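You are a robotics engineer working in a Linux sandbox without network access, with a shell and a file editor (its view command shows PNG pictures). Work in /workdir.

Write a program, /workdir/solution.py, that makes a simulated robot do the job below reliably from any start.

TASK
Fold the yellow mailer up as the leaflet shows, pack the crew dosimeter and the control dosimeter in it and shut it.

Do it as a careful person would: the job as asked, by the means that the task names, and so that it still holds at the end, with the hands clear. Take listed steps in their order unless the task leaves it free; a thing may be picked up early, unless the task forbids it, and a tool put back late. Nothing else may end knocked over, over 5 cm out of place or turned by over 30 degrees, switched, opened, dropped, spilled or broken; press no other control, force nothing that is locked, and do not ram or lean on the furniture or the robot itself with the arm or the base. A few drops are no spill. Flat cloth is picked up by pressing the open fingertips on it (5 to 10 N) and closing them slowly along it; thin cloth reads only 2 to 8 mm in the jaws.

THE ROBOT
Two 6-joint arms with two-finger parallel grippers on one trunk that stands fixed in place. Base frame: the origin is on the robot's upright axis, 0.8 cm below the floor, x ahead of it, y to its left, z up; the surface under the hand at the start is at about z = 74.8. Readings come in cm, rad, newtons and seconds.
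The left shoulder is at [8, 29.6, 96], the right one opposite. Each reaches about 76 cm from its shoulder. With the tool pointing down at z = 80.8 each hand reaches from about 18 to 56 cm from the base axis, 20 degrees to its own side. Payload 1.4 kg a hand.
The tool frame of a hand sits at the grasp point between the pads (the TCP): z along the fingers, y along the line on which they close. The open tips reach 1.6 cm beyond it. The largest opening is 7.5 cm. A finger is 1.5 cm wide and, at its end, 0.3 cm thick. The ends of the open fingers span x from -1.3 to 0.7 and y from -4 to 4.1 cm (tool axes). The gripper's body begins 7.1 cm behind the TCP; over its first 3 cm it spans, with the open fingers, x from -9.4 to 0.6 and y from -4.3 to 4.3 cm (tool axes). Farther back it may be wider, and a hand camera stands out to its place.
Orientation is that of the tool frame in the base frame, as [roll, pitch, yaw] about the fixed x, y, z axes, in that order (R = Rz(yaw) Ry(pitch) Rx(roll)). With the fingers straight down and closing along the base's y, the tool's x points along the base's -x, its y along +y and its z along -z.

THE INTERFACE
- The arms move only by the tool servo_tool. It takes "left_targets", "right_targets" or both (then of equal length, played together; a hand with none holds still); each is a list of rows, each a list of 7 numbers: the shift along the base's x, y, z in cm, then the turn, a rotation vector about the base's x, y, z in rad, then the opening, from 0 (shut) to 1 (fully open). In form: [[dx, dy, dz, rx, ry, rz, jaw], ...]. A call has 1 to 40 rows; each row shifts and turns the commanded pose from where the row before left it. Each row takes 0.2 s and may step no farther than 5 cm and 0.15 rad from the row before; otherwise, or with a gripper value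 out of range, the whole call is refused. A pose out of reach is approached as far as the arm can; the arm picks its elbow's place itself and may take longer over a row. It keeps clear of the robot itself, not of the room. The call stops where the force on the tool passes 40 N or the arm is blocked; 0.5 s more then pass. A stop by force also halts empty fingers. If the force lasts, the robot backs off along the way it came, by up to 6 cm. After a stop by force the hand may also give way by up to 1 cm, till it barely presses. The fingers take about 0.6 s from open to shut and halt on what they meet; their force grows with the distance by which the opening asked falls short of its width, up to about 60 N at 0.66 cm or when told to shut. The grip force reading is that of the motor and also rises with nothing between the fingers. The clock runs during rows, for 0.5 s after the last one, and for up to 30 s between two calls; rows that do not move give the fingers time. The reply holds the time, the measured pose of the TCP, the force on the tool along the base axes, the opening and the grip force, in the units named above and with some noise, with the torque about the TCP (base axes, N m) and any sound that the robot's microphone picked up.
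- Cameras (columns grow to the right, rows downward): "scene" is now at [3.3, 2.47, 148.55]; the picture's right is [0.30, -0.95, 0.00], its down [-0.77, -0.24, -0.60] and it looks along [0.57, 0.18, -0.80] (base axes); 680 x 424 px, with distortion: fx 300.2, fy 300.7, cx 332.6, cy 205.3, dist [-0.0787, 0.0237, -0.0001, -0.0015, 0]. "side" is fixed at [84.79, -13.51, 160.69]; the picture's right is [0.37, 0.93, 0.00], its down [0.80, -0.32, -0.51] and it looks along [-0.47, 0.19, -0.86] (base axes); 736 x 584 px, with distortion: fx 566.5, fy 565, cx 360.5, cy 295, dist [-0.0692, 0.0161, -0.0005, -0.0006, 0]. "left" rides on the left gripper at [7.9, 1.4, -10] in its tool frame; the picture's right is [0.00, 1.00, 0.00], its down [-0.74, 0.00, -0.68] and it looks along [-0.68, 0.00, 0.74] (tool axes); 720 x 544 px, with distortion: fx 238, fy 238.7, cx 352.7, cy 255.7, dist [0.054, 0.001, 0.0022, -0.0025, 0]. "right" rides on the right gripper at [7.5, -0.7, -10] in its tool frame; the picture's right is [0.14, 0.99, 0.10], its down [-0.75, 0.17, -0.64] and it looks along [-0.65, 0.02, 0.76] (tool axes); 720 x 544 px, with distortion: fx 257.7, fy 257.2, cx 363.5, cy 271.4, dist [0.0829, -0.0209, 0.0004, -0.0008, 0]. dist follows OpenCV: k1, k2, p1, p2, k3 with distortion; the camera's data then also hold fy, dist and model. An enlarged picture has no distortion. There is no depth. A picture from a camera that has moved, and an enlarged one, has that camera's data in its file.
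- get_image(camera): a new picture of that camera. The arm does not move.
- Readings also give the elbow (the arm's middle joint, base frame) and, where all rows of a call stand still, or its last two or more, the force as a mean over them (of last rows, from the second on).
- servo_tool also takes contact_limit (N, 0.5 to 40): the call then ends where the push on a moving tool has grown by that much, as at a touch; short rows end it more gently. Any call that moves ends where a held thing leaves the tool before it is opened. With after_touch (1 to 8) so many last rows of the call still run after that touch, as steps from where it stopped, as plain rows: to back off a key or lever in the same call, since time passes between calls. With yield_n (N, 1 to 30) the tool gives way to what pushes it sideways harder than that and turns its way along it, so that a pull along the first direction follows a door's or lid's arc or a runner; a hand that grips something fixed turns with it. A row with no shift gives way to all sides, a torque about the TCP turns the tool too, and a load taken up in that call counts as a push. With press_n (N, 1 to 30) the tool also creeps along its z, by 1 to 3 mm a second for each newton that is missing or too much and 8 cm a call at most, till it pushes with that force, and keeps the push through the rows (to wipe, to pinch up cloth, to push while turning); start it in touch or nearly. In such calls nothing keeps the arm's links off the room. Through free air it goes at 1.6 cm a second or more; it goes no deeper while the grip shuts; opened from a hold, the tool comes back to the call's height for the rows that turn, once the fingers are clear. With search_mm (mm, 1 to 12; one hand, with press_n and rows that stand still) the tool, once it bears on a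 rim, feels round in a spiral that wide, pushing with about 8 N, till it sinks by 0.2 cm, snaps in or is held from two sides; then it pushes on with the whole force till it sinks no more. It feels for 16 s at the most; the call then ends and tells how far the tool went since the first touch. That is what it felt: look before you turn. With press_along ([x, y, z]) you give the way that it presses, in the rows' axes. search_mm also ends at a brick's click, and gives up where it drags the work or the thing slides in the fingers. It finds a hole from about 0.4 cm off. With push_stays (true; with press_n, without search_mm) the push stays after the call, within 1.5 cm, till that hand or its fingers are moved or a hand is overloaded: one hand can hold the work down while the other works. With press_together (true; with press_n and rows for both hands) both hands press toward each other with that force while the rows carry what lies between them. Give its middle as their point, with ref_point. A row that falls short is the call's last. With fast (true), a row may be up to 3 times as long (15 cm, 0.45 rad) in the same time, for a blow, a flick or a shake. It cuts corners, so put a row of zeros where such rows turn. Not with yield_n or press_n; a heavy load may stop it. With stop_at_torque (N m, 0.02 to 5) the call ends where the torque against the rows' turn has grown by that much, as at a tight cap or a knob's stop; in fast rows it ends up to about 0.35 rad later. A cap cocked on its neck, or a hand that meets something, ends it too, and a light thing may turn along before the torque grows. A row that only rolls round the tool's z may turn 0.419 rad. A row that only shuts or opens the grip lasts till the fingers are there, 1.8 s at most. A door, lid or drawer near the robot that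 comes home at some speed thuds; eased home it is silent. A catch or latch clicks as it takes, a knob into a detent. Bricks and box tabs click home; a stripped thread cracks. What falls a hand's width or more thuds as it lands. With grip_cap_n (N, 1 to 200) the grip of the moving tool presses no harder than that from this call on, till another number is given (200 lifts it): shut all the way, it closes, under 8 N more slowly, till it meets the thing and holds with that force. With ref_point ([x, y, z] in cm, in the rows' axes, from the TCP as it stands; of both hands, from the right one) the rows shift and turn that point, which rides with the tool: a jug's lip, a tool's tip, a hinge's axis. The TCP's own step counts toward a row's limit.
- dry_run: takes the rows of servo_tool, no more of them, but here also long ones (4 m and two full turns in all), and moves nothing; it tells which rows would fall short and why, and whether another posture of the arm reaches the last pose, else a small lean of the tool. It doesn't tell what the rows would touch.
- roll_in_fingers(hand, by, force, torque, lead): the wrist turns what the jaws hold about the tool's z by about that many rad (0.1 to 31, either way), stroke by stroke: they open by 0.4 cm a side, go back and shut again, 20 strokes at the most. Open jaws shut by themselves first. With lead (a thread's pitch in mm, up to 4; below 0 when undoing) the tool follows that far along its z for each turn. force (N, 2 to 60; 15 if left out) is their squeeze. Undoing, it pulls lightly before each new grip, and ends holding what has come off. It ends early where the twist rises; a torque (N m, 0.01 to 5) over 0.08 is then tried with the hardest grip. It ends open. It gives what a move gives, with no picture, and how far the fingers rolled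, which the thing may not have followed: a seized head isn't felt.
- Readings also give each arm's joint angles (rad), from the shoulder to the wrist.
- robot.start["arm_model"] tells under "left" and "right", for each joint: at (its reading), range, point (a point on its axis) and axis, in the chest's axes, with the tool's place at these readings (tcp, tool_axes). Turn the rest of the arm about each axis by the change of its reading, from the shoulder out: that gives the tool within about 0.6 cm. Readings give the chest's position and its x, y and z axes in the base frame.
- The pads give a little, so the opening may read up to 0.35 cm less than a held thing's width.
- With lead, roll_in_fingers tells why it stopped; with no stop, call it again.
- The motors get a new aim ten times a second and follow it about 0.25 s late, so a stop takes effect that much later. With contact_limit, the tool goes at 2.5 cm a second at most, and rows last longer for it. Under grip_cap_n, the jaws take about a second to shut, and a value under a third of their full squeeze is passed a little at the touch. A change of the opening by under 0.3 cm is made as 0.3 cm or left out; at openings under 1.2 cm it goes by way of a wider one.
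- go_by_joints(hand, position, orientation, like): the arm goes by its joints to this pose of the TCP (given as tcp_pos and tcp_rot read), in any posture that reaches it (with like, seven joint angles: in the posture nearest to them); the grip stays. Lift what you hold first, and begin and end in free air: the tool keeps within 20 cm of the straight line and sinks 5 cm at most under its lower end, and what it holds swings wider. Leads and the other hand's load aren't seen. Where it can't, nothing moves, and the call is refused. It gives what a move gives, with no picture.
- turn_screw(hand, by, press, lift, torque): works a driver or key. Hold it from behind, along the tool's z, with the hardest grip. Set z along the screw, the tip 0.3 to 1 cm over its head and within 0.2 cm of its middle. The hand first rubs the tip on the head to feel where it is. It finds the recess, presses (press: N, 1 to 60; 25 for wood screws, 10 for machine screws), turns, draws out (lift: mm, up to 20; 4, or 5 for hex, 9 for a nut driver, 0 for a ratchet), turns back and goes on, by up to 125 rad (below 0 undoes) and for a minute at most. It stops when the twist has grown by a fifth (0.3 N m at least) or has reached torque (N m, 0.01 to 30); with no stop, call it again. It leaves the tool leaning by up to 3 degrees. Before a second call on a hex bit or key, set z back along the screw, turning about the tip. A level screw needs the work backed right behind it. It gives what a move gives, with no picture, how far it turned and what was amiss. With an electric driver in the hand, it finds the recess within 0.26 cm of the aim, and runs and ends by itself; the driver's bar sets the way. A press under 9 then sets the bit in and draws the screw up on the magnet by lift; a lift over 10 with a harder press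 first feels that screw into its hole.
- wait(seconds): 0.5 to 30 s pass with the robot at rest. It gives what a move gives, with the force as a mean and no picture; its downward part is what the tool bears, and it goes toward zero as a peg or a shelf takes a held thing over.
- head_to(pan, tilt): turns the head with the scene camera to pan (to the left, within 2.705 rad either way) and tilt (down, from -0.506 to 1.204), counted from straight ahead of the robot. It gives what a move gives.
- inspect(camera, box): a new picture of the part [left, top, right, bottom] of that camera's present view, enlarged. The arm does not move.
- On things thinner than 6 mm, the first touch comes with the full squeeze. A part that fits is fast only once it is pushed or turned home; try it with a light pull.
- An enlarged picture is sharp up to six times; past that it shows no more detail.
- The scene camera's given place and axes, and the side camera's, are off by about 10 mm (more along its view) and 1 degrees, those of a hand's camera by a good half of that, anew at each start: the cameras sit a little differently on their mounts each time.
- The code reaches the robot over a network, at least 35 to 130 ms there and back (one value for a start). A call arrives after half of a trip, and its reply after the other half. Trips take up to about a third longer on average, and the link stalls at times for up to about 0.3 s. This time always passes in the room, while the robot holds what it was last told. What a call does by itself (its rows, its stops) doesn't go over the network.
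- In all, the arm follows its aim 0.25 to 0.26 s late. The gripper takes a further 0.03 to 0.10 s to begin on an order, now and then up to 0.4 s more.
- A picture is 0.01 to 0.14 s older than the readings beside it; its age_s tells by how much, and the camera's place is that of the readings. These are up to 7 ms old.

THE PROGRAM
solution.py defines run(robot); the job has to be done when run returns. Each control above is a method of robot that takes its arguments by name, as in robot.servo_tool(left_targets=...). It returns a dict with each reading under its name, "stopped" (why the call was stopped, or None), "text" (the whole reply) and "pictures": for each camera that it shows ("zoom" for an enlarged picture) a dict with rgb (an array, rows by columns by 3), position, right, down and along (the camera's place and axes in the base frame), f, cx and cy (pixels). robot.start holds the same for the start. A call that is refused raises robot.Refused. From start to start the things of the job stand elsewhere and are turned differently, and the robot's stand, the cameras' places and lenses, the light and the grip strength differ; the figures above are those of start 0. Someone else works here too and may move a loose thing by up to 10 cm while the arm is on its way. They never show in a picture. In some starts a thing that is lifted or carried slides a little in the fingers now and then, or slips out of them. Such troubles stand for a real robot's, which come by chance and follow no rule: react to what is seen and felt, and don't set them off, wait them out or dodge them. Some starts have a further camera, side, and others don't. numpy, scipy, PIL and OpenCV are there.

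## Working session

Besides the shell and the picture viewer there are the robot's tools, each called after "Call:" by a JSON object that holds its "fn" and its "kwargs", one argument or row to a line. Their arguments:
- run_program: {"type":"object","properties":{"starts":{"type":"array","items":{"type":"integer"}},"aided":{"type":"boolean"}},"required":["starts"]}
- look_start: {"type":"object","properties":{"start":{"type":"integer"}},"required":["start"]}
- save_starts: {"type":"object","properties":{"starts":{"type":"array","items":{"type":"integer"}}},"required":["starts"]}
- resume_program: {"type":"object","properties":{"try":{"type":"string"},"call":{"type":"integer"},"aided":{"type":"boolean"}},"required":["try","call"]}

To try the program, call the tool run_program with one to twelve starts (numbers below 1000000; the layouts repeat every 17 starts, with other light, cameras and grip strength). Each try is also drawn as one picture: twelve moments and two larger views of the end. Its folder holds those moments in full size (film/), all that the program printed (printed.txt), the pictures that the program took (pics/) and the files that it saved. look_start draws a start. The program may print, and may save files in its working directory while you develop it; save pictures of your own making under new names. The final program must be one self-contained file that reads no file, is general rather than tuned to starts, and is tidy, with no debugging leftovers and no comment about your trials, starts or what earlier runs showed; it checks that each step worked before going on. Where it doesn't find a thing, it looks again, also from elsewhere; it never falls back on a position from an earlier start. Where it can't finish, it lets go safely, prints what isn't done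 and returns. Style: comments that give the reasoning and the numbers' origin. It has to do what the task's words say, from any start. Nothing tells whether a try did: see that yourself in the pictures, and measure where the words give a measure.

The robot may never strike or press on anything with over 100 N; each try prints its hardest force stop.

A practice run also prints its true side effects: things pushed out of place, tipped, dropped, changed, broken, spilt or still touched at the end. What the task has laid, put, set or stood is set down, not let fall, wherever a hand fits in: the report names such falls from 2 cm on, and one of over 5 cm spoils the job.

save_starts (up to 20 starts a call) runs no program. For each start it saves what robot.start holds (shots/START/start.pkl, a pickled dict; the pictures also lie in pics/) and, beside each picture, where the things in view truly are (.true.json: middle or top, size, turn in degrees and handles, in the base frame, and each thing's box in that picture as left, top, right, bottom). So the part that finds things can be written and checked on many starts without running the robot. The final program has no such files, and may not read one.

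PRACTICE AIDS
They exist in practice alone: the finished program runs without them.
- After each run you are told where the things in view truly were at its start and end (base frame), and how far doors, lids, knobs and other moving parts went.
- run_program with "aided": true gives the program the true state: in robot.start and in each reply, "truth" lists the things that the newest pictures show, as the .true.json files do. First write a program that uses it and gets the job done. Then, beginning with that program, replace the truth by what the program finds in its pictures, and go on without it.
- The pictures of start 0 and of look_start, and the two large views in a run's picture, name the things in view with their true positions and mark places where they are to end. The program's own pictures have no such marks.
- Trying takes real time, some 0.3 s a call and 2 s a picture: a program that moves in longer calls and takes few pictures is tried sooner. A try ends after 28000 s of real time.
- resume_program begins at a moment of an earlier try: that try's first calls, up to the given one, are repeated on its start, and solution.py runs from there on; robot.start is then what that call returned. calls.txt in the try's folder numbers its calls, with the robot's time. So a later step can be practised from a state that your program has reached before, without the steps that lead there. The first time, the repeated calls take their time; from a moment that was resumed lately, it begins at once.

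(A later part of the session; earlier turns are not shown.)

```bash
cd /workdir; ls; ls dev runs | head -150
```

```text
__pycache__
dev
pics
runs
shots
solution.py
start0
dev:
aid.py
an.py
base.py
e1.py
e10.py
e2.py
e3.py
e4.py
e5.py
e6.py
e7.py
e8.py
e9.py
feas.py
kin.py
lg.sh
m.py
mk.py
mk.sh
rect.py
steps.py
tips.py
util.py

runs:
002_start3
003_start3
004_start3
005_start3
006_start2
007_start2
008_start2
009_start2
010_start2
011_start2
012_start2
013_start2
014_start2
015_start0
015_start1
015_start12
015_start2
015_start3
015_start7
016_start2
017_start2
018_start2
019_start2
019_start6
020_start2
021_start2
022_start2
023_start2
023_start5
024_start2
025_start2
026_start2
027_start2
028_start0
028_start1
028_start12
028_start4
029_start4
030_start4
031_start4
032_start1
032_start18
032_start21
032_start4
033_start1
033_start4
034_start1
034_start21
034_start38
```

```bash
cd /workdir/dev; cat base.py kin.py aid.py
```

```text
import numpy as np, json, time, cv2, pickle
from scipy.spatial.transform import Rotation as Rot
np.set_printoptions(precision=1, suppress=True, linewidth=200)
HANDS=('left','right')
def unit(v):
    v=np.asarray(v,float); return v/np.linalg.norm(v)
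def rot(axis,deg): return Rot.from_rotvec(unit(axis)*np.radians(deg)).as_matrix()
X,Y,Z=np.eye(3)
DOWN=np.diag([-1.,1,-1])
R0=np.c_[-Y,-X,-Z]
def sind(a): return np.sin(np.radians(a))
def cosd(a): return np.cos(np.radians(a))
def frame(z,x):
    z=unit(z); x=unit(np.asarray(x,float)-z*np.dot(x,z)); return np.c_[x,np.cross(z,x),z]
RESUME=None
class Halt(Exception): pass
def say(*a):
    with open('log.txt','a') as f: print(*a,file=f)
class Arms:
    def __init__(s,robot):
        s.robot=robot; s.last=robot.start; s.hist=[]; s.T={}
        if 'left_tcp_pos' not in s.last: s.last=robot.wait(seconds=0.5)
        s.cmd={h:s.pose(h) for h in HANDS}
        s.jaw={h:min(1,max(0,s.last[h+'_finger_gap']/7.5)) for h in HANDS}
        if RESUME: s.cmd={h:(np.array(RESUME['cmd'][h][0]),np.array(RESUME['cmd'][h][1])) for h in HANDS}; s.jaw=RESUME['jaw']
        s.truth(robot.start)
    def pose(s,h):
        return np.array(s.last[h+'_tcp_pos'],float),Rot.from_euler('xyz',s.last[h+'_tcp_rot']).as_matrix()
    def force(s,h): return np.array(s.last[h+'_contact_force'],float)
    def go(s,speed=15,turn=0.6,hold=0,tag='',**kw):
        paths={h:kw.pop(h) for h in HANDS if h in kw}
        paths={h:(p if isinstance(p,list) else [p]) for h,p in paths.items()}
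        n=max(len(p) for p in paths.values())
        cur={h:(*s.cmd[h],s.jaw[h]) for h in paths}
        rows={h:[] for h in paths}; ends={h:[] for h in paths}
        for i in range(n):
            seg={}; k=1
            for h,p in paths.items():
                w=p[min(i,len(p)-1)]; w=tuple(w)+(None,)*(3-len(w))
                p0,R0,j0=cur[h]
                p1=p0 if w[0] is None else np.asarray(w[0],float); R1=R0 if w[1] is None else w[1]; j1=j0 if w[2] is None else w[2]
                rv=Rot.from_matrix(R1@R0.T).as_rotvec()
                k=max(k,int(np.ceil(np.linalg.norm(p1-p0)/(speed*.2)-1e-6)),int(np.ceil(np.linalg.norm(rv)/(turn*.2)-1e-6)),int(np.ceil(abs(j1-j0)/.3)))
                seg[h]=(p0,R0,j0,p1-p0,rv,j1); cur[h]=(p1,R1,j1)
            for h,(p0,R0,j0,d,rv,j1) in seg.items():
                for m in range(1,k+1):
                    j=j0+(j1-j0)*m/k
                    rows[h].append([*map(float,d/k),*map(float,rv/k),float(np.clip(j,0,1))])
                    ends[h].append((p0+d*m/k,Rot.from_rotvec(rv*m/k).as_matrix()@R0,j))
        for h in paths:
            ms=[margin(h,e[0],e[1]) for e in ends[h]]; i=int(np.argmin(ms))
            if ms[i]<0.03: print('IK!',tag,h,i,len(ms),ms[i],ik(h,*ends[h][i][:2]))
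            for _ in range(hold): rows[h].append([0.]*6+[rows[h][-1][6]]); ends[h].append(ends[h][-1])
        N=len(rows[h])
        for a in range(0,N,40):
            s.last=s.robot.servo_tool(**{h+'_targets':rows[h][a:a+40] for h in paths},**kw)
            for h in paths:
                e=ends[h][min(a+40,N)-1]; s.cmd[h]=e[:2]; s.jaw[h]=e[2]
            if s.last['stopped'] or 'out of reach' in s.last['text']:
                for h in (paths if 'out of reach' in s.last['text'] else HANDS): s.cmd[h]=s.pose(h)
                if 'contact_limit' not in kw:
                    s.log(tag,list(paths)); raise Halt(f'{tag} {s.extra()}')
                break
        s.log(tag,list(paths))
        return s.last['stopped']
    def extra(s):
        known=('t:','left_','right_','left joints','right joints','chest','head pan')
        return [l for l in s.last['text'].split('\n') if not l.startswith(known)]
    def log(s,tag,hs=HANDS):
        r=s.last; out=f"{r['t']:.1f} {tag}"; s.truth(r)
        for h in hs:
            p,R=s.pose(h)
            out+=f" | {h[0]} e{p-s.cmd[h][0]} F{np.array(r[h+'_contact_force']).round(0)} g{r[h+'_finger_gap']}"
        say(out,*[e[:90] for e in s.extra()],'::',angs(r))
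        s.hist.append(dict(tag=tag,cmd=dict(s.cmd),jaw=dict(s.jaw),**{k:v for k,v in r.items() if k!='pictures'}))
        pickle.dump(s.hist,open('hist.pkl','wb'))
    def truth(s,r):
        for t in r.get('truth',[]): s.T[t['name'].replace('yellow mailer ','')]=t
        return r
    def pic(s,cam,box=None):
        r=s.robot.get_image(camera=cam) if box is None else s.robot.inspect(camera=cam,box=[int(b) for b in box])
        s.truth(r)
        return r

def run(robot):
    try: main(robot)
    except Halt as e: print('HALT',e)
LIM=np.array([[-2.583,3.019],[-1.536,2.059],[0.035,3.054],[-1.536,1.536],[0.035,3.107],[-2.059,2.059]])
def ik(h,p,R,pts=False):
    s=1 if h=='left' else -1
    x,y,z=R.T
    W=np.asarray(p,float)-4.4*x-16.63*z
    b=np.array([6,30*s,96.]); d=W-b
    az=np.arctan2(d[1],d[0]); e=np.array([np.cos(az),np.sin(az),0]); n=np.cross(Z,e)
    l=unit(z-n*(z@n)); J4=W-7.39*l
    r=(J4-b)@e-2.0; hh=J4[2]-96
    a,c=26.4,25.22; D=np.hypot(r,hh)
    if D>a+c or D<3: return None
    el=np.arctan2(hh,r)+np.arccos((a*a+D*D-c*c)/(2*a*D))
    fo=np.arctan2(hh-a*np.sin(el),r-a*np.cos(el))
    q2=np.pi/2-el; q3=el-fo+0.240; q4=fo-np.arctan2(l[2],l@e)-0.240
    q4=(q4+np.pi)%(2*np.pi)-np.pi
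    q5=np.pi/2+s*np.arcsin(z@n)
    x0=np.cross(n,l); q6=-s*np.arctan2(np.cross(x0,x)@z,x0@x)
    q=np.array([-s*az,q2,q3,q4,q5,q6])
    if pts: return q,[b+2*e,b+2*e+a*(np.cos(el)*e+np.sin(el)*Z),J4,W]
    return q
def margin(h,p,R):
    q=ik(h,p,R)
    if q is None: return -1
    return np.minimum(q-LIM[:,0],LIM[:,1]-q).min()
def fk(h,q):
    """pose and Jacobian (cm, rad)"""
    s=1 if h=='left' else -1
    az=-s*q[0]; e=np.array([np.cos(az),np.sin(az),0]); n=np.cross(Z,e)
    d=lambda a:np.cos(a)*e+np.sin(a)*Z
    b=np.array([6,30*s,96.]); J2=b+2*e
    el=np.pi/2-q[1]; J3=J2+26.4*d(el)
    fo=el-q[2]+.240; J4=J3+25.22*d(fo)
    l=d(fo-q[3]-.240); W=J4+7.39*l; x0=np.cross(n,l)
    t=s*(q[4]-np.pi/2); z=np.cos(t)*l+np.sin(t)*n
    x=np.cos(q[5])*x0-s*np.sin(q[5])*np.cross(z,x0)
    p=W+4.4*x+16.63*z
    ax=np.array([-s*Z,n,n,n,-s*x0,-s*z]); pts=np.array([b,J2,J3,J4,W,W])
    return p,np.c_[x,np.cross(z,x),z],np.r_[np.cross(ax,p-pts).T,ax.T]
KP=np.array([80,80,80,10,10,10.])
def loaded(h,pose,force):
    """command that makes the finger tips push with force (N) while they stay at pose"""
    p,R,j=pose; q=ik(h,p,R)
    if q is None: return pose
    J=fk(h,q)[2]; f=np.asarray(force,float)/100
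    return (*fk(h,q+J.T@np.r_[f,np.cross(1.6*R[:,2],f)]/KP)[:2],j)
SH={'front wall':'F','back wall':'B','lid':'lid','tuck flap':'tuck'}
for a in ('left','right'):
    for n,k in (('front ear','fe'),('back ear','be'),('outer wall','O'),('wall top','T'),('inner wall','I'),('lid wing','W')): SH[a+' '+n]=a[0]+k
def angs(r):
    T={t['name'].replace('yellow mailer ',''):t for t in r.get('truth',[])}
    m=T.get('yellow mailer')
    return (f"{m['centre']} {m['yaw']:.0f}/{m['tilt']} " if m else '')+' '.join(f"{SH[n]}={T[n]['now']:.0f}" for n in SH if n in T and abs(T[n]['now'])>1.5)
class Box:
    def __init__(b,A): b.A=A; b.turn=0; b.update()
    def update(b):
        m=b.A.T['yellow mailer']; b.L,b.W=m['size'][:2]; b.o=np.array([*m['centre'][:2],m['foot_top_z'][0]]); b.M=rot(Z,m['yaw']+b.turn); b.yaw=m['yaw']; b.H=HS[min(HS,key=lambda k:abs(k[0]-b.L)+abs(k[1]-b.W))]
    def at(b,s,tip,lean=0,az=0,pitch=0,gap=0,finger=0,spin=0):
        # tip=(u,y,z), u=s*x; finger +1 inner/upper, -1 outer/lower
        R=rot(Z,-s*az)@rot(Y,s*lean)@rot(X,pitch)@R0@rot(Z,s*spin)
        p=np.array([s*tip[0],tip[1],tip[2]])-1.6*R[:,2]-s*finger*gap/2*R[:,1]
        return b.o+b.M@p,b.M@R,gap/7.5
    def snap(b,cams=('side',),size=26):
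        for cam in cams:
            c=b.cams[cam]; d=b.o+6*Z-np.array(c['position']); z=d@c['along']; u=c['cx']+c['f']*(d@c['right'])/z; v=c['cy']+c['f']*(d@c['down'])/z
            hw=c['f']*size/z; h,w=c['shape']
            b.A.pic(cam,[max(0,u-hw),max(0,v-hw*.8),min(w,u+hw),min(h,v+hw*.8)])
    def getcams(b):
        b.cams={}
        for cam in ('side','scene'):
            c=dict(b.A.pic(cam)['pictures'][cam]); c['shape']=c.pop('rgb').shape[:2]; b.cams[cam]=c
HN={1:'right',-1:'left'}

HS={(18.8, 11.8): 4.92, (15.8, 11.9): 5.5, (16.4, 12.9): 5.16, (18.2, 11.4): 4.9, (15.6, 12.7): 5.68, (16.9, 11.0): 5.2, (16.6, 12.8): 5.03, (18.0, 12.2): 4.88, (17.1, 12.2): 5.74, (16.4, 12.7): 5.14, (17.1, 12.6): 5.59, (18.3, 11.5): 5.13, (17.4, 10.6): 4.71, (17.3, 12.5): 5.35, (17.7, 11.9): 5.63, (17.0, 11.2): 5.21, (18.4, 11.8): 5.78}
```

```bash
cd /workdir/dev; cat steps.py e10.py mk.py lg.sh m.py
```

```text
def park(A,robot,b):
    A.go(left=([26,36,98],DOWN,0),right=([26,-36,98],DOWN,0),speed=22,tag='park')
    robot.head_to(pan=0.,tilt=1.05)
    b.getcams()
def spots(L,W,H):
    g=np.array([(x,y,0) for x in np.arange(-18,18.1,2) for y in np.arange(-10,26,2)],float); x=abs(g[:,0]); y=g[:,1]
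    return g[((x<L/2-2.5)&(y>-W/2-H+2.5)&(y<1.5*W+H-1))|((abs(y)<W/2-2)&(x<L/2+H))]
def slide(A,b,xy,yaw,flat=True):
    for _ in range(5):
        b.update(); y0=np.degrees(np.arctan2(b.M[1,0],b.M[0,0])); d=(yaw-y0+180)%360-180
        if abs(d)<5 and np.linalg.norm(b.o[:2]-xy)<1.5: return
        n=max(1,int(np.ceil(abs(d)/62)))
        piv=np.array([0,6,0.]); c0=b.o+b.M@piv; c1=np.array([*xy,b.o[2]])+rot(Z,yaw)@piv
        ts=np.linspace(0,1,7); Ms=[rot(Z,y0+d/n*t) for t in ts]; os=[c0+(c1-c0)*t-M@piv for t,M in zip(ts,Ms)]
        g=spots(b.L,b.W,b.H) if flat else np.array([[-b.L/2-3,0,0],[b.L/2+3,0,0]])
        P=np.array([o+g@M.T for o,M in zip(os,Ms)])
        ok=[np.minimum(P[...,0]-33,47-np.hypot(P[...,0]-6,P[...,1]-30*s)).min(0) for s in(1,-1)]
        sc=np.minimum(np.minimum(ok[0][:,None],ok[1][None]),((P[:,:,None,1]-P[:,None,:,1]).min(0)-14)*.7)
        i,k=np.unravel_index(sc.argmax(),sc.shape); say('slide',d,g[i],g[k],sc.max())
        pts=dict(left=P[:,i],right=P[:,k]); R=DOWN if flat else rot(Y,-30)@DOWN
        at=lambda h,m,z:(pts[h][m]+z*Z-1.6*R[:,2],R,0)
        A.go(**{h:[at(h,0,7),at(h,0,1)] for h in HANDS},speed=20,tag='slide above')
        dr={h:unit(pts[h][-1]-pts[h][-2]) for h in HANDS}
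        A.go(**{h:[at(h,0,0.2),loaded(h,at(h,0,.15),-5*Z)]+[loaded(h,at(h,m,.15),-5*Z+2*unit(pts[h][m]-pts[h][m-1])) for m in range(1,7)] for h in HANDS},speed=7,tag='slid')
        say('   tips',*[A.pose(h)[0]-at(h,6,0)[0] for h in HANDS])
        A.go(**{h:[(A.pose(h)[0],R,0),(A.pose(h)[0]+7*Z,R,0)] for h in HANDS},speed=8,tag='slide up')
def hold(A,b,s,tip,force=12,**kw):
    h=HN[s]; t=np.array([*tip,0.])
    A.go(**{h:[b.at(s,t+[0,0,9],**kw),b.at(s,t+[0,0,1.5],**kw)]},tag='hold above')
    A.go(**{h:[b.at(s,t+.3*Z,**kw),loaded(h,b.at(s,t+.3*Z,**kw),-force*Z)]},speed=4,hold=2,tag='hold')
    b.update(); b.held=(h,b.at(s,t+.3*Z,**kw))
def unhold(A,b,up=7,then=[]):
    h,(p,R,j)=b.held; p=A.pose(h)[0]
    A.go(**{h:[(p,R,j),(p+up*Z,R,j)]+then},speed=9,tag='unhold')
def tipm(A,b,s,finger):
    p,R=A.pose(HN[s]); t=p+1.6*R[:,2]+s*finger*A.last[HN[s]+'_finger_gap']/2*R[:,1]
    return (b.M.T@(t-b.o))*[s,1,1]

def ang(A,n): return A.T[n]['now']
def turned(b,pose,pivot,axis,deg):
    R=b.M@rot(axis,deg)@b.M.T; c=b.o+b.M@pivot
    return c+R@(pose[0]-c),R@pose[1],pose[2]
def bite(A,b,s,u0,v,length,l0,l1,a1,gap=0,f0=5,f1=3,speed=10):
    """hinge at u0, flat flap"""
    h=HN[s]; N=-s*b.M[:,0]; e=np.array([u0+length,v,0]); n=-X
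    at=lambda t,l:b.at(s,t,lean=l,gap=gap,finger=-1)
    A.go(**{h:[at(e-1.2*n+4*Z,l0),at(e-1.2*n+1.2*Z,l0)]},tag='edge above')
    A.go(**{h:[loaded(h,at(e-1.2*n,l0),-3*Z),loaded(h,at(e+.8*n,l0),-3*Z+3*N),loaded(h,at(e+.8*n,l0),-2.5*Z+5*N)]},speed=4,turn=.2,tag='edge push')
    t=tipm(A,b,s,-1); say('   contact',(t-e).round(2))
    arc=lambda a:t+length*((1-cosd(a))*n+sind(a)*Z)
    A.go(**{h:[loaded(h,at(arc(k*a1),l0+k*(l1-l0)),(f0+k*(f1-f0))*N+1.5*Z) for k in np.linspace(0,1,4)]},speed=speed,turn=.7,tag='edge up')
    A.go(**{h:[at(arc(a1),l1),at(e-2*n+(length*sind(a1)+1)*Z,max(l1,10))]},speed=8,tag='edge off')
    b.update()
def place1(A,b):
    sl=1 if abs(b.yaw)>90 else -1
    xc=np.clip((b.o+6*b.M[:,1])[0],35,41)
    slide(A,b,(xc,7*sl),180 if sl>0 else 0)
    b.turn=90*sl; b.update(); return sl
def polar(u0,v,r,a,off=.3): return np.array([u0+r*cosd(a)+off*sind(a),v,.1+r*sind(a)-off*cosd(a)*(a>90)])
def scoop(A,b,s,u0,v,length,gap=0,deep=1.8):
    h=HN[s]; N=-s*b.M[:,0]; at=lambda r,a,l=30:b.at(s,polar(u0,v,r,a),lean=l,gap=gap,finger=-1)
    A.go(**{h:b.at(s,(u0+length+1.6,v,1.2),lean=30,gap=gap,finger=-1)},tag='scoop above')
    A.go(**{h:[loaded(h,at(length+1.3,0),-3*Z),loaded(h,at(length-.5,0),-2*Z+3*N),loaded(h,at(length-.8,15),2*N),at(length-deep*.8,35),at(length-deep,60)]},speed=4,turn=.3,tag='scoop')
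    return at
def front_up(A,b,s):
    L,W,H=b.L,b.W,b.H; h=HN[s]
    hold(A,b,-s,(W/2-2.5,-2.6),lean=25,force=12)
    for _ in range(3):
        bite(A,b,s,W/2,-2.6,H,0,-18,38)
        if ang(A,'front wall')>3: break
    at=scoop(A,b,s,W/2,-2.6,H); r=H-1.8
    A.go(**{h:[at(r,a) for a in (80,100,120,140,160,178)]},speed=6,hold=2,tag='F over')
    A.go(**{h:[at(r,a) for a in (160,140,120,100,80)]+[b.at(s,(W/2+4,-2.6,8),lean=25)]},speed=8,tag='F done')
    unhold(A,b,7,[b.at(-s,(18,0,8),lean=10)]); b.update()
def lid_up(A,b,s):
    L,W,H=b.L,b.W,b.H; h=HN[s]; u0=1.5*W+H-.2; t=.89*H
    hold(A,b,-s,(-W/2-H-2.5,0),lean=25,force=12)
    for _ in range(3):
        bite(A,b,s,u0,0,t,0,-18,38)
        if ang(A,'tuck flap')>3: break
    at=scoop(A,b,s,u0,0,t,gap=3,deep=2.4)
    def grip(chord,lean,gap=0):
        c=polar(W/2,0,H+W-.2+.4*sind(chord),chord,0)
        return b.at(s,c+(t-2.4)*np.array([sind(lean),0,cosd(lean)]),lean=lean,gap=gap)
    A.go(**{h:[grip(0,20,2),grip(0,15)]},grip_cap_n=15,hold=4,speed=5,tag='pinch')
    unhold(A,b,4); hold(A,b,-s,(W/2-3.5,0),lean=25,force=12)
    A.go(**{h:[grip(c,15-c*.35) for c in range(10,91,10)]},speed=12,tag='lid lifted'); b.snap()
    p,R,_=grip(90,-16)
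    A.go(**{h:[grip(c,15-c*.35) for c in (75,60,45,35)]+[grip(35,3,3)]},speed=12,tag='lid back')
    A.go(**{h:[(grip(35,3)[0]+4*Z,),b.at(s,(u0+6,0,13),lean=30)]},tag='lid free'); b.snap()
def back_over(A,b,s):
    L,W,H=b.L,b.W,b.H; h=HN[s]; r=H-1.7; at=lambda a,l,r=r:b.at(s,polar(W/2,0,r,a),lean=l)
    A.go(**{h:[b.at(s,(1.5*W+H+3,0,2),lean=62),b.at(s,(W/2+H,0,1.3),lean=62)]},tag='under lid'); b.snap()
    A.go(**{h:[at(35,62),at(55,60),at(75,55),at(95,50)]},speed=5,tag='B 95'); b.snap()
    A.go(**{h:[at(112,45)]},speed=5,tag='B 112'); b.snap()
    unhold(A,b,0,[b.at(-s,(W/2-1,0,H+1.5),lean=30),b.at(-s,(W/2+12,0,H+3),lean=30)]); b.snap()
    A.go(**{h:[at(130,40),at(150,35),at(165,30),at(180,30)]},speed=5,hold=2,tag='B over'); b.snap()
    A.go(**{h:[at(160,32),at(140,36),at(120,42),at(100,50),at(80,50),b.at(s,(W/2+10,0,5),lean=45)]},speed=6,tag='B done'); b.snap()
def long_bite(A,b,s,u0,len1,len2,v,top=24,f=4,l0=-5,ratio=.75):
    h=HN[s]; N=-s*b.M[:,0]; n=-X
    edge=lambda a:np.array([u0+len1*cosd(a)+len2*cosd(1.4*a),v,len1*sind(a)+len2*sind(1.4*a)]); e=edge(0)
    at=lambda t,l:b.at(s,t,lean=l)
    A.go(**{h:[at(e-1.2*n+4*Z,l0),at(e-1.2*n+1.2*Z,l0)]},tag='edge above')
    A.go(**{h:[loaded(h,at(e-1.2*n,l0),-3*Z),loaded(h,at(e+.8*n,l0),-3*Z+3*N),loaded(h,at(e+.8*n,l0),-2.5*Z+5*N)]},speed=4,turn=.2,tag='edge push')
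    d=tipm(A,b,s,-1)-e; say('   contact',d.round(2))
    P=[loaded(h,at(edge(a)+d,l0-1.4*a*ratio),(f+(a<1))*(cosd(a)*N-sind(a)*Z)+1.5*Z) for a in np.linspace(0,top,9)]
    for k in (P[:3],P[3:5],P[5:7],P[7:]): A.go(**{h:k},speed=8,turn=.7,tag='edge up')
    A.go(**{h:[at(edge(top)+d+[1,0,1],l0-1.4*top*ratio),at(e-2*n+(edge(top)[2]+1)*Z,10)]},speed=8,tag='edge off')
    b.update()
def main(robot):
    A=Arms(robot); b=Box(A)
    park(A,robot,b)
    s=place1(A,b); L,W,H=b.L,b.W,b.H; h=HN[s]; t=.89*H
    A.go(**{HN[-s]:b.at(-s,(10,0,9),lean=10),h:b.at(s,(28,0,9),lean=10)},tag='placed')
    hold(A,b,-s,(-W/2-1.5,0),lean=30,force=12)
    for _ in range(3):
        long_bite(A,b,s,W/2+H,W-.2,t,0)
        if ang(A,'lid')>3: break
    unhold(A,b,2); hold(A,b,-s,(W/2-3,0),lean=35,force=12)
    R=H+W-.2+t; at=lambda r,a,l:b.at(s,polar(W/2,0,r,a),lean=l)
    A.go(**{h:[at(R+3,8,55),at(R+2,0,55),at(R-2.5,1,55)]},speed=6,tag='under'); b.snap()
    for r,a,l in ((R-4,10,58),(R-6,25,62),(R-8,45,65),(R-10,65,65),(R-11,85,60),(R-12,105,55)):
        A.go(**{h:at(r,a,l)},speed=6,tag=f'B {a}')
    b.snap()
    A.go(**{h:[at(R-12,80,60),at(R-12,55,62),at(R-10,30,62),at(R,15,55)]},speed=8,tag='free'); b.snap()
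#!/usr/bin/env python3
# mk.py [-r try:call] files...
import sys,pickle,glob,py_compile
a=sys.argv[1:]; extra=''
if a[0]=='-r':
    tr,call=a[1].split(':'); a=a[2:]
    d=glob.glob(f'/workdir/runs/{tr}*')[0]
    L=open(d+'/calls.txt').read().strip().split('\n')
    H=pickle.load(open(d+'/hist.pkl','rb'))
    if not call.isdigit():
        t=[h for h in H if h['tag']==call][-1]['t']
        call=min([l for l in L if 'servo' in l or 'wait' in l],key=lambda l:abs(float(l.split()[1])-t)).split()[0]
    t=float([l for l in L if l.split()[0]==call][0].split()[1])
    h=[h for h in H if h['t']<=t+0.3][-1]
    extra='\nRESUME='+repr(dict(cmd={k:(v[0].tolist(),v[1].tolist()) for k,v in h['cmd'].items()},jaw={k:float(v) for k,v in h['jaw'].items()}))+'\n'
    print(d.split('/')[-1],'call',call,h['tag'],h['t'],t)
open('/workdir/solution.py','w').write('\n'.join(open('/workdir/dev/'+f).read() for f in a)+extra)
py_compile.compile('/workdir/solution.py',doraise=True)
#!/bin/bash
# last run's logs
n=$(ls /workdir/runs | tail -1 | cut -c1-3)
for d in /workdir/runs/${n}_start${2:-*}; do echo $d; grep -Ev "${1:-above|park}" $d/log.txt | cut -c1-${3:-170}; done
#!/usr/bin/env python3
import sys; sys.path.insert(0,'/workdir/dev')
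from util import *
# m.py run pattern cols width [slice]
run=sorted(glob.glob('/workdir/runs/*'))[-1] if sys.argv[1]=='-' else glob.glob(f'/workdir/runs/{int(sys.argv[1]):03d}_*')[0]
fs=[f for f in sorted(glob.glob(run+'/pics/*'+sys.argv[2]+'*.png')) if not os.path.basename(f).startswith('000')]
if len(sys.argv)>5: fs=eval('fs['+sys.argv[5]+']')
ims=[]
for f in fs:
    im=np.array(Image.open(f).convert('RGB')); cv2.putText(im,os.path.basename(f)[:-4],(5,22),0,.7,(255,255,255),2); ims.append(im)
montage(ims,int(sys.argv[3]),'/tmp/a.png',int(sys.argv[4])); print(run,len(fs))
```

```bash
cd /workdir/dev; cat e9.py an.py util.py feas.py; cat ../shots/0/pics/*scene*.true.json | head -120
```

```text
def main(robot):
    A=Arms(robot); b=Box(A)
    park(A,robot,b)
    sl=place1(A,b); L,W,H=b.L,b.W,b.H; rng=np.random.default_rng(int(A.last['t']*1000+A.last['left_tcp_pos'][0]*100)); s=-sl; h=HN[s]
    A.go(left=b.at(-1,(14,0,9),lean=10),right=b.at(1,(14,0,9),lean=10),tag='placed')
    for name,v,file in (('front wall',-2.6,'res.json'),('left front ear',L/2+2.5,'ear.json')):
      hold(A,b,-s,(W/2-3.5,v),lean=32,force=16); res=[]
      A.go(**{HN[-s]:loaded(HN[-s],b.held[1],-16*Z+2*s*b.M[:,0])},speed=4,tag='ff')
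      for _ in range(40):
        U=rng.uniform
        c=dict(gap=0,l0=U(-16,2),ratio=U(0,1),d=U(2,6),f=U(4.5,11),az=U(-25,25),pitch=U(-8,8),side=U(-2.5,2.5))
        b.update(); l0=c['l0']
        if name=='front wall':
            e=np.array([W/2+H,v,0]); n=-X; arc=lambda a:t+H*((1-cosd(a))*n+sind(a)*Z)
            at=lambda t,a=0:b.at(s,t,lean=l0-a*c['ratio'],pitch=c['pitch'],spin=c['az'])
        else:
            c['f']=U(3,8); c['ch']=ch=int(rng.integers(2)); r=(2.2,4.3)[ch]
            e=np.array([W/2+H-(.3,1.15)[ch],L/2-.22+r,0]); n=-np.array([cosd(30*ch),sind(30*ch),0]); arc=lambda a:t+r*((cosd(a)-1)*Y+sind(a)*Z)
            def at(t,a=0):
                p,R,j=b.at(s,t,lean=l0,pitch=c['pitch'],spin=c['az'],az=-30*ch); return turned(b,(p,R,j),t*[s,1,1],X,a*c['ratio'])
        N=b.M@(n*[s,1,1]); S=np.cross(Z,N)*c['side']
        try:
          A.go(**{h:[at(e-1.2*n+1.2*Z)]},tag='edge above')
          A.go(**{h:[loaded(h,at(e-1.2*n),-3*Z),loaded(h,at(e+.8*n),-3*Z+3*N),loaded(h,at(e+.8*n),-c['d']*Z+4*N)]},speed=4,turn=.2,tag='edge push')
          t=tipm(A,b,s,-1); c['t0']=c['t1']=(t-e).tolist(); c['a0']=ang(A,name); c['F1']=A.force(h).tolist()
          A.go(**{h:[loaded(h,at(t),-c['d']*Z+c['f']*N)]+[loaded(h,at(arc(k*13),k*13),c['f']*N+S+k*Z) for k in (0,.33,.66,1)]},speed=5,turn=.7,tag='step')
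          c['t2']=(tipm(A,b,s,-1)-e).tolist(); c['a']=ang(A,name); c['F2']=A.force(h).tolist(); c['s']=s; res.append(c)
        except Halt as ex: say('halt',c)
        A.go(**{h:[(A.pose(h)[0]+.5*Z,A.pose(h)[1]),at(e-1.5*n+2*Z)]},speed=8,tag='edge off'); A.hist=A.hist[-1:]
        if ang(A,name)>2: A.go(**{h:[at(e+n+2*Z),at(e+n-.5*Z),at(e+n+2*Z)]},speed=8,tag='flat')
        json.dump(res,open(file,'w'))
      A.go(**{h:b.at(s,(16,5,6),lean=10)}); unhold(A,b,3)
import json,glob,numpy as np,sys
R=[]
for f in sorted(glob.glob(f'/workdir/runs/{sys.argv[1]}*/{sys.argv[2]}.json')):
    r=json.load(open(f)); R+=r
    print(f.split('/')[-2],[(s,len(x),round(np.mean([c['a']>c['a0']+4 for c in x]),2),max(c['a0'] for c in x)) for s in (-1,1) if (x:=[c for c in r if c['s']==s])])
for gap in (0,3):
    S=[c for c in R if c['gap']==gap]
    if not S: continue
    ok=np.array([c['a']>c['a0']+4 for c in S]); print('gap',gap,len(S),ok.mean().round(2))
    for k in [k for k in S[0] if k not in('gap','a','s') and np.isscalar(S[0][k])]:
        v=np.array([c[k] for c in S]); print(f'  {k:6}',*[f'{v[i].mean():6.1f}:{ok[i].mean():.2f}' for i in np.array_split(np.argsort(v),5)])
import numpy as np, json, glob, cv2, pickle, sys, os
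from PIL import Image
def loadpic(f):
    d=json.load(open(f.replace('.png','.json')))
    for k in ('position','right','down','along','dist'):
        if k in d: d[k]=np.array(d[k],float)
    d['rgb']=np.array(Image.open(f).convert('RGB')); return d
def proj(c,P):
    d=np.atleast_2d(P)-c['position']; z=d@c['along']; x=d@c['right']/z; y=d@c['down']/z
    k1,k2,p1,p2,k3=c.get('dist',np.zeros(5)); r2=x*x+y*y; g=1+k1*r2+k2*r2**2+k3*r2**3
    return np.c_[c['cx']+c['f']*(x*g+2*p1*x*y+p2*(r2+2*x*x)),c['cy']+c.get('fy',c['f'])*(y*g+p1*(r2+2*y*y)+2*p2*x*y)]
def montage(ims,cols,out,w=None):
    w=w or max(i.shape[1] for i in ims)
    ims=[cv2.resize(i,(w,int(i.shape[0]*w/i.shape[1])),interpolation=cv2.INTER_AREA) for i in ims]
    rows=[]
    for a in range(0,len(ims),cols):
        h=max(i.shape[0] for i in ims[a:a+cols]); R=np.zeros((h,w*cols,3),np.uint8)
        for k,i in enumerate(ims[a:a+cols]): R[:i.shape[0],k*w:k*w+w]=i
        rows.append(R)
    Image.fromarray(np.vstack(rows)).save(out)
for f in ('base','kin','aid'): exec(open(f'/workdir/dev/{f}.py').read())
np.set_printoptions(precision=2)
DIMS=[(18.8,12.9,5.7),(15.6,10.6,4.9)]
def marg(h,p,R):
    q=ik(h,p,R)
    if q is None: return -1
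    m=np.minimum(q-LIM[:,0],LIM[:,1]-q); m[2]=min(m[2],q[2]-.6); return m.min()
def ev(fn,x0,y0,yaw):
    m=9
    for L,W,H in DIMS:
        b=Box.__new__(Box); b.L,b.W,b.H=L,W,H; b.M=rot(Z,yaw); b.o=np.array([x0,y0,74.])
        for s,tip,kw in fn(L,W,H):
            p,R,_=b.at(s,tip,**kw); m=min(m,marg(HN[s],p,R))
    return m
def table(fns,poses):
    print(' '*16,*[f'{n:>8}' for n in fns])
    for P in poses: print(f'{str(P):16}',*[f'{ev(f,*P):8.2f}' for f in fns.values()])
{"time_s": 0.0, "things": [{"name": "yellow mailer", "centre": [38.9, 10.6, 74.9], "size": [18.8, 11.8, 0.2], "yaw": -24.0, "tilt": 0, "foot_top_z": [74.8, 75.0], "box": [299, 229, 367, 304]}, {"name": "crew dosimeter", "centre": [29.8, 34.0, 75.7], "size": [8.0, 4.5, 1.8], "yaw": -125.0, "tilt": 0, "foot_top_z": [74.8, 76.6], "box": [229, 252, 259, 284]}, {"name": "yellow mailer inside", "top": [39.1, 11.0, 75.0], "size": [14.9, 9.2], "yaw": -24.0}, {"name": "control dosimeter", "centre": [36.5, -17.2, 75.7], "size": [8.0, 4.5, 1.8], "yaw": 42.0, "tilt": 0, "foot_top_z": [74.8, 76.6], "box": [427, 283, 461, 320]}, {"name": "yellow mailer left back ear", "centre": [31.5, 22.9, 74.9], "handles": [[29.4, 23.5, 74.9]], "moves": "turns", "axis": [0.41, 0.91, 0.0], "pivot": [33.9, 22.0, 74.9], "now": 0.0, "shut_open": [90.0, 0.0], "box": [275, 263, 298, 288]}, {"name": "yellow mailer left lid wing", "centre": [36.2, 30.3, 74.9], "handles": [[35.4, 32.1, 74.9]], "moves": "turns", "axis": [0.41, 0.91, 0.0], "pivot": [37.8, 29.2, 74.9], "now": 0.0, "shut_open": [90.0, 0.0], "box": [252, 237, 286, 263]}, {"name": "yellow mailer left outer wall", "centre": [28.0, 15.5, 74.9], "moves": "turns", "axis": [0.41, 0.91, 0.0], "pivot": [30.3, 14.5, 74.9], "now": -0.0, "shut_open": [90.0, 0.0], "box": [284, 275, 333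, 321]}, {"name": "yellow mailer front wall", "centre": [35.5, 3.0, 74.9], "moves": "turns", "axis": [-0.91, 0.41, 0.0], "pivot": [36.5, 5.2, 74.9], "now": 0.0, "shut_open": [90.0, 0.0], "box": [333, 263, 390, 317]}, {"name": "yellow mailer left wall top", "centre": [25.5, 16.6, 74.9], "moves": "turns", "axis": [0.41, 0.91, 0.0], "pivot": [25.8, 16.5, 74.9], "now": 0.0, "shut_open": [90.0, 0.0], "box": [284, 289, 317, 321]}, {"name": "yellow mailer left inner wall", "centre": [23.1, 17.7, 74.9], "handles": [[21.6, 18.3, 74.9]], "moves": "turns", "axis": [0.41, 0.91, 0.0], "pivot": [25.3, 16.7, 74.9], "now": 0.0, "shut_open": [90.0, 0.0], "box": [270, 291, 317, 335]}, {"name": "yellow mailer left front ear", "centre": [24.8, 7.9, 74.9], "handles": [[23.0, 9.1, 74.9]], "moves": "turns", "axis": [0.41, 0.91, 0.0], "pivot": [27.1, 6.7, 74.9], "now": -0.0, "shut_open": [90.0, 0.0], "box": [319, 305, 348, 330]}, {"name": "yellow mailer back wall", "centre": [42.3, 18.3, 74.9], "moves": "turns", "axis": [0.91, -0.41, 0.0], "pivot": [41.3, 16.0, 74.9], "now": -0.0, "shut_open": [90.0, 0.0], "box": [285, 221, 344, 274]}, {"name": "yellow mailer lid", "centre": [45.7, 25.8, 74.9], "moves": "turns", "axis": [0.91, -0.41, 0.0], "pivot": [43.3, 20.5, 74.9], "now": -0.0, "shut_open": [90.0, 0.0], "box": [259, 205, 329, 261]}, {"name": "yellow mailer right front ear", "centre": [46.3, -1.7, 74.9], "handles": [[48.4, -2.2, 74.9]], "moves": "turns", "axis": [-0.41, -0.91, 0.0], "pivot": [43.9, -0.8, 74.9], "now": -0.0, "shut_open": [90.0, 0.0]}, {"name": "yellow mailer tuck flap", "centre": [48.9, 33.1, 74.9], "handles": [[49.5, 34.3, 74.9]], "moves": "turns", "axis": [0.91, -0.41, 0.0], "pivot": [48.0, 31.1, 74.9], "now": -0.0, "shut_open": [90.0, 0.0], "box": [257, 199, 298, 236]}, {"name":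 "yellow mailer right back ear", "centre": [53.0, 13.3, 74.9], "handles": [[54.8, 12.2, 74.9]], "moves": "turns", "axis": [-0.41, -0.91, 0.0], "pivot": [50.7, 14.6, 74.9], "now": 0.0, "shut_open": [90.0, 0.0], "box": [332, 212, 354, 230]}]}
```

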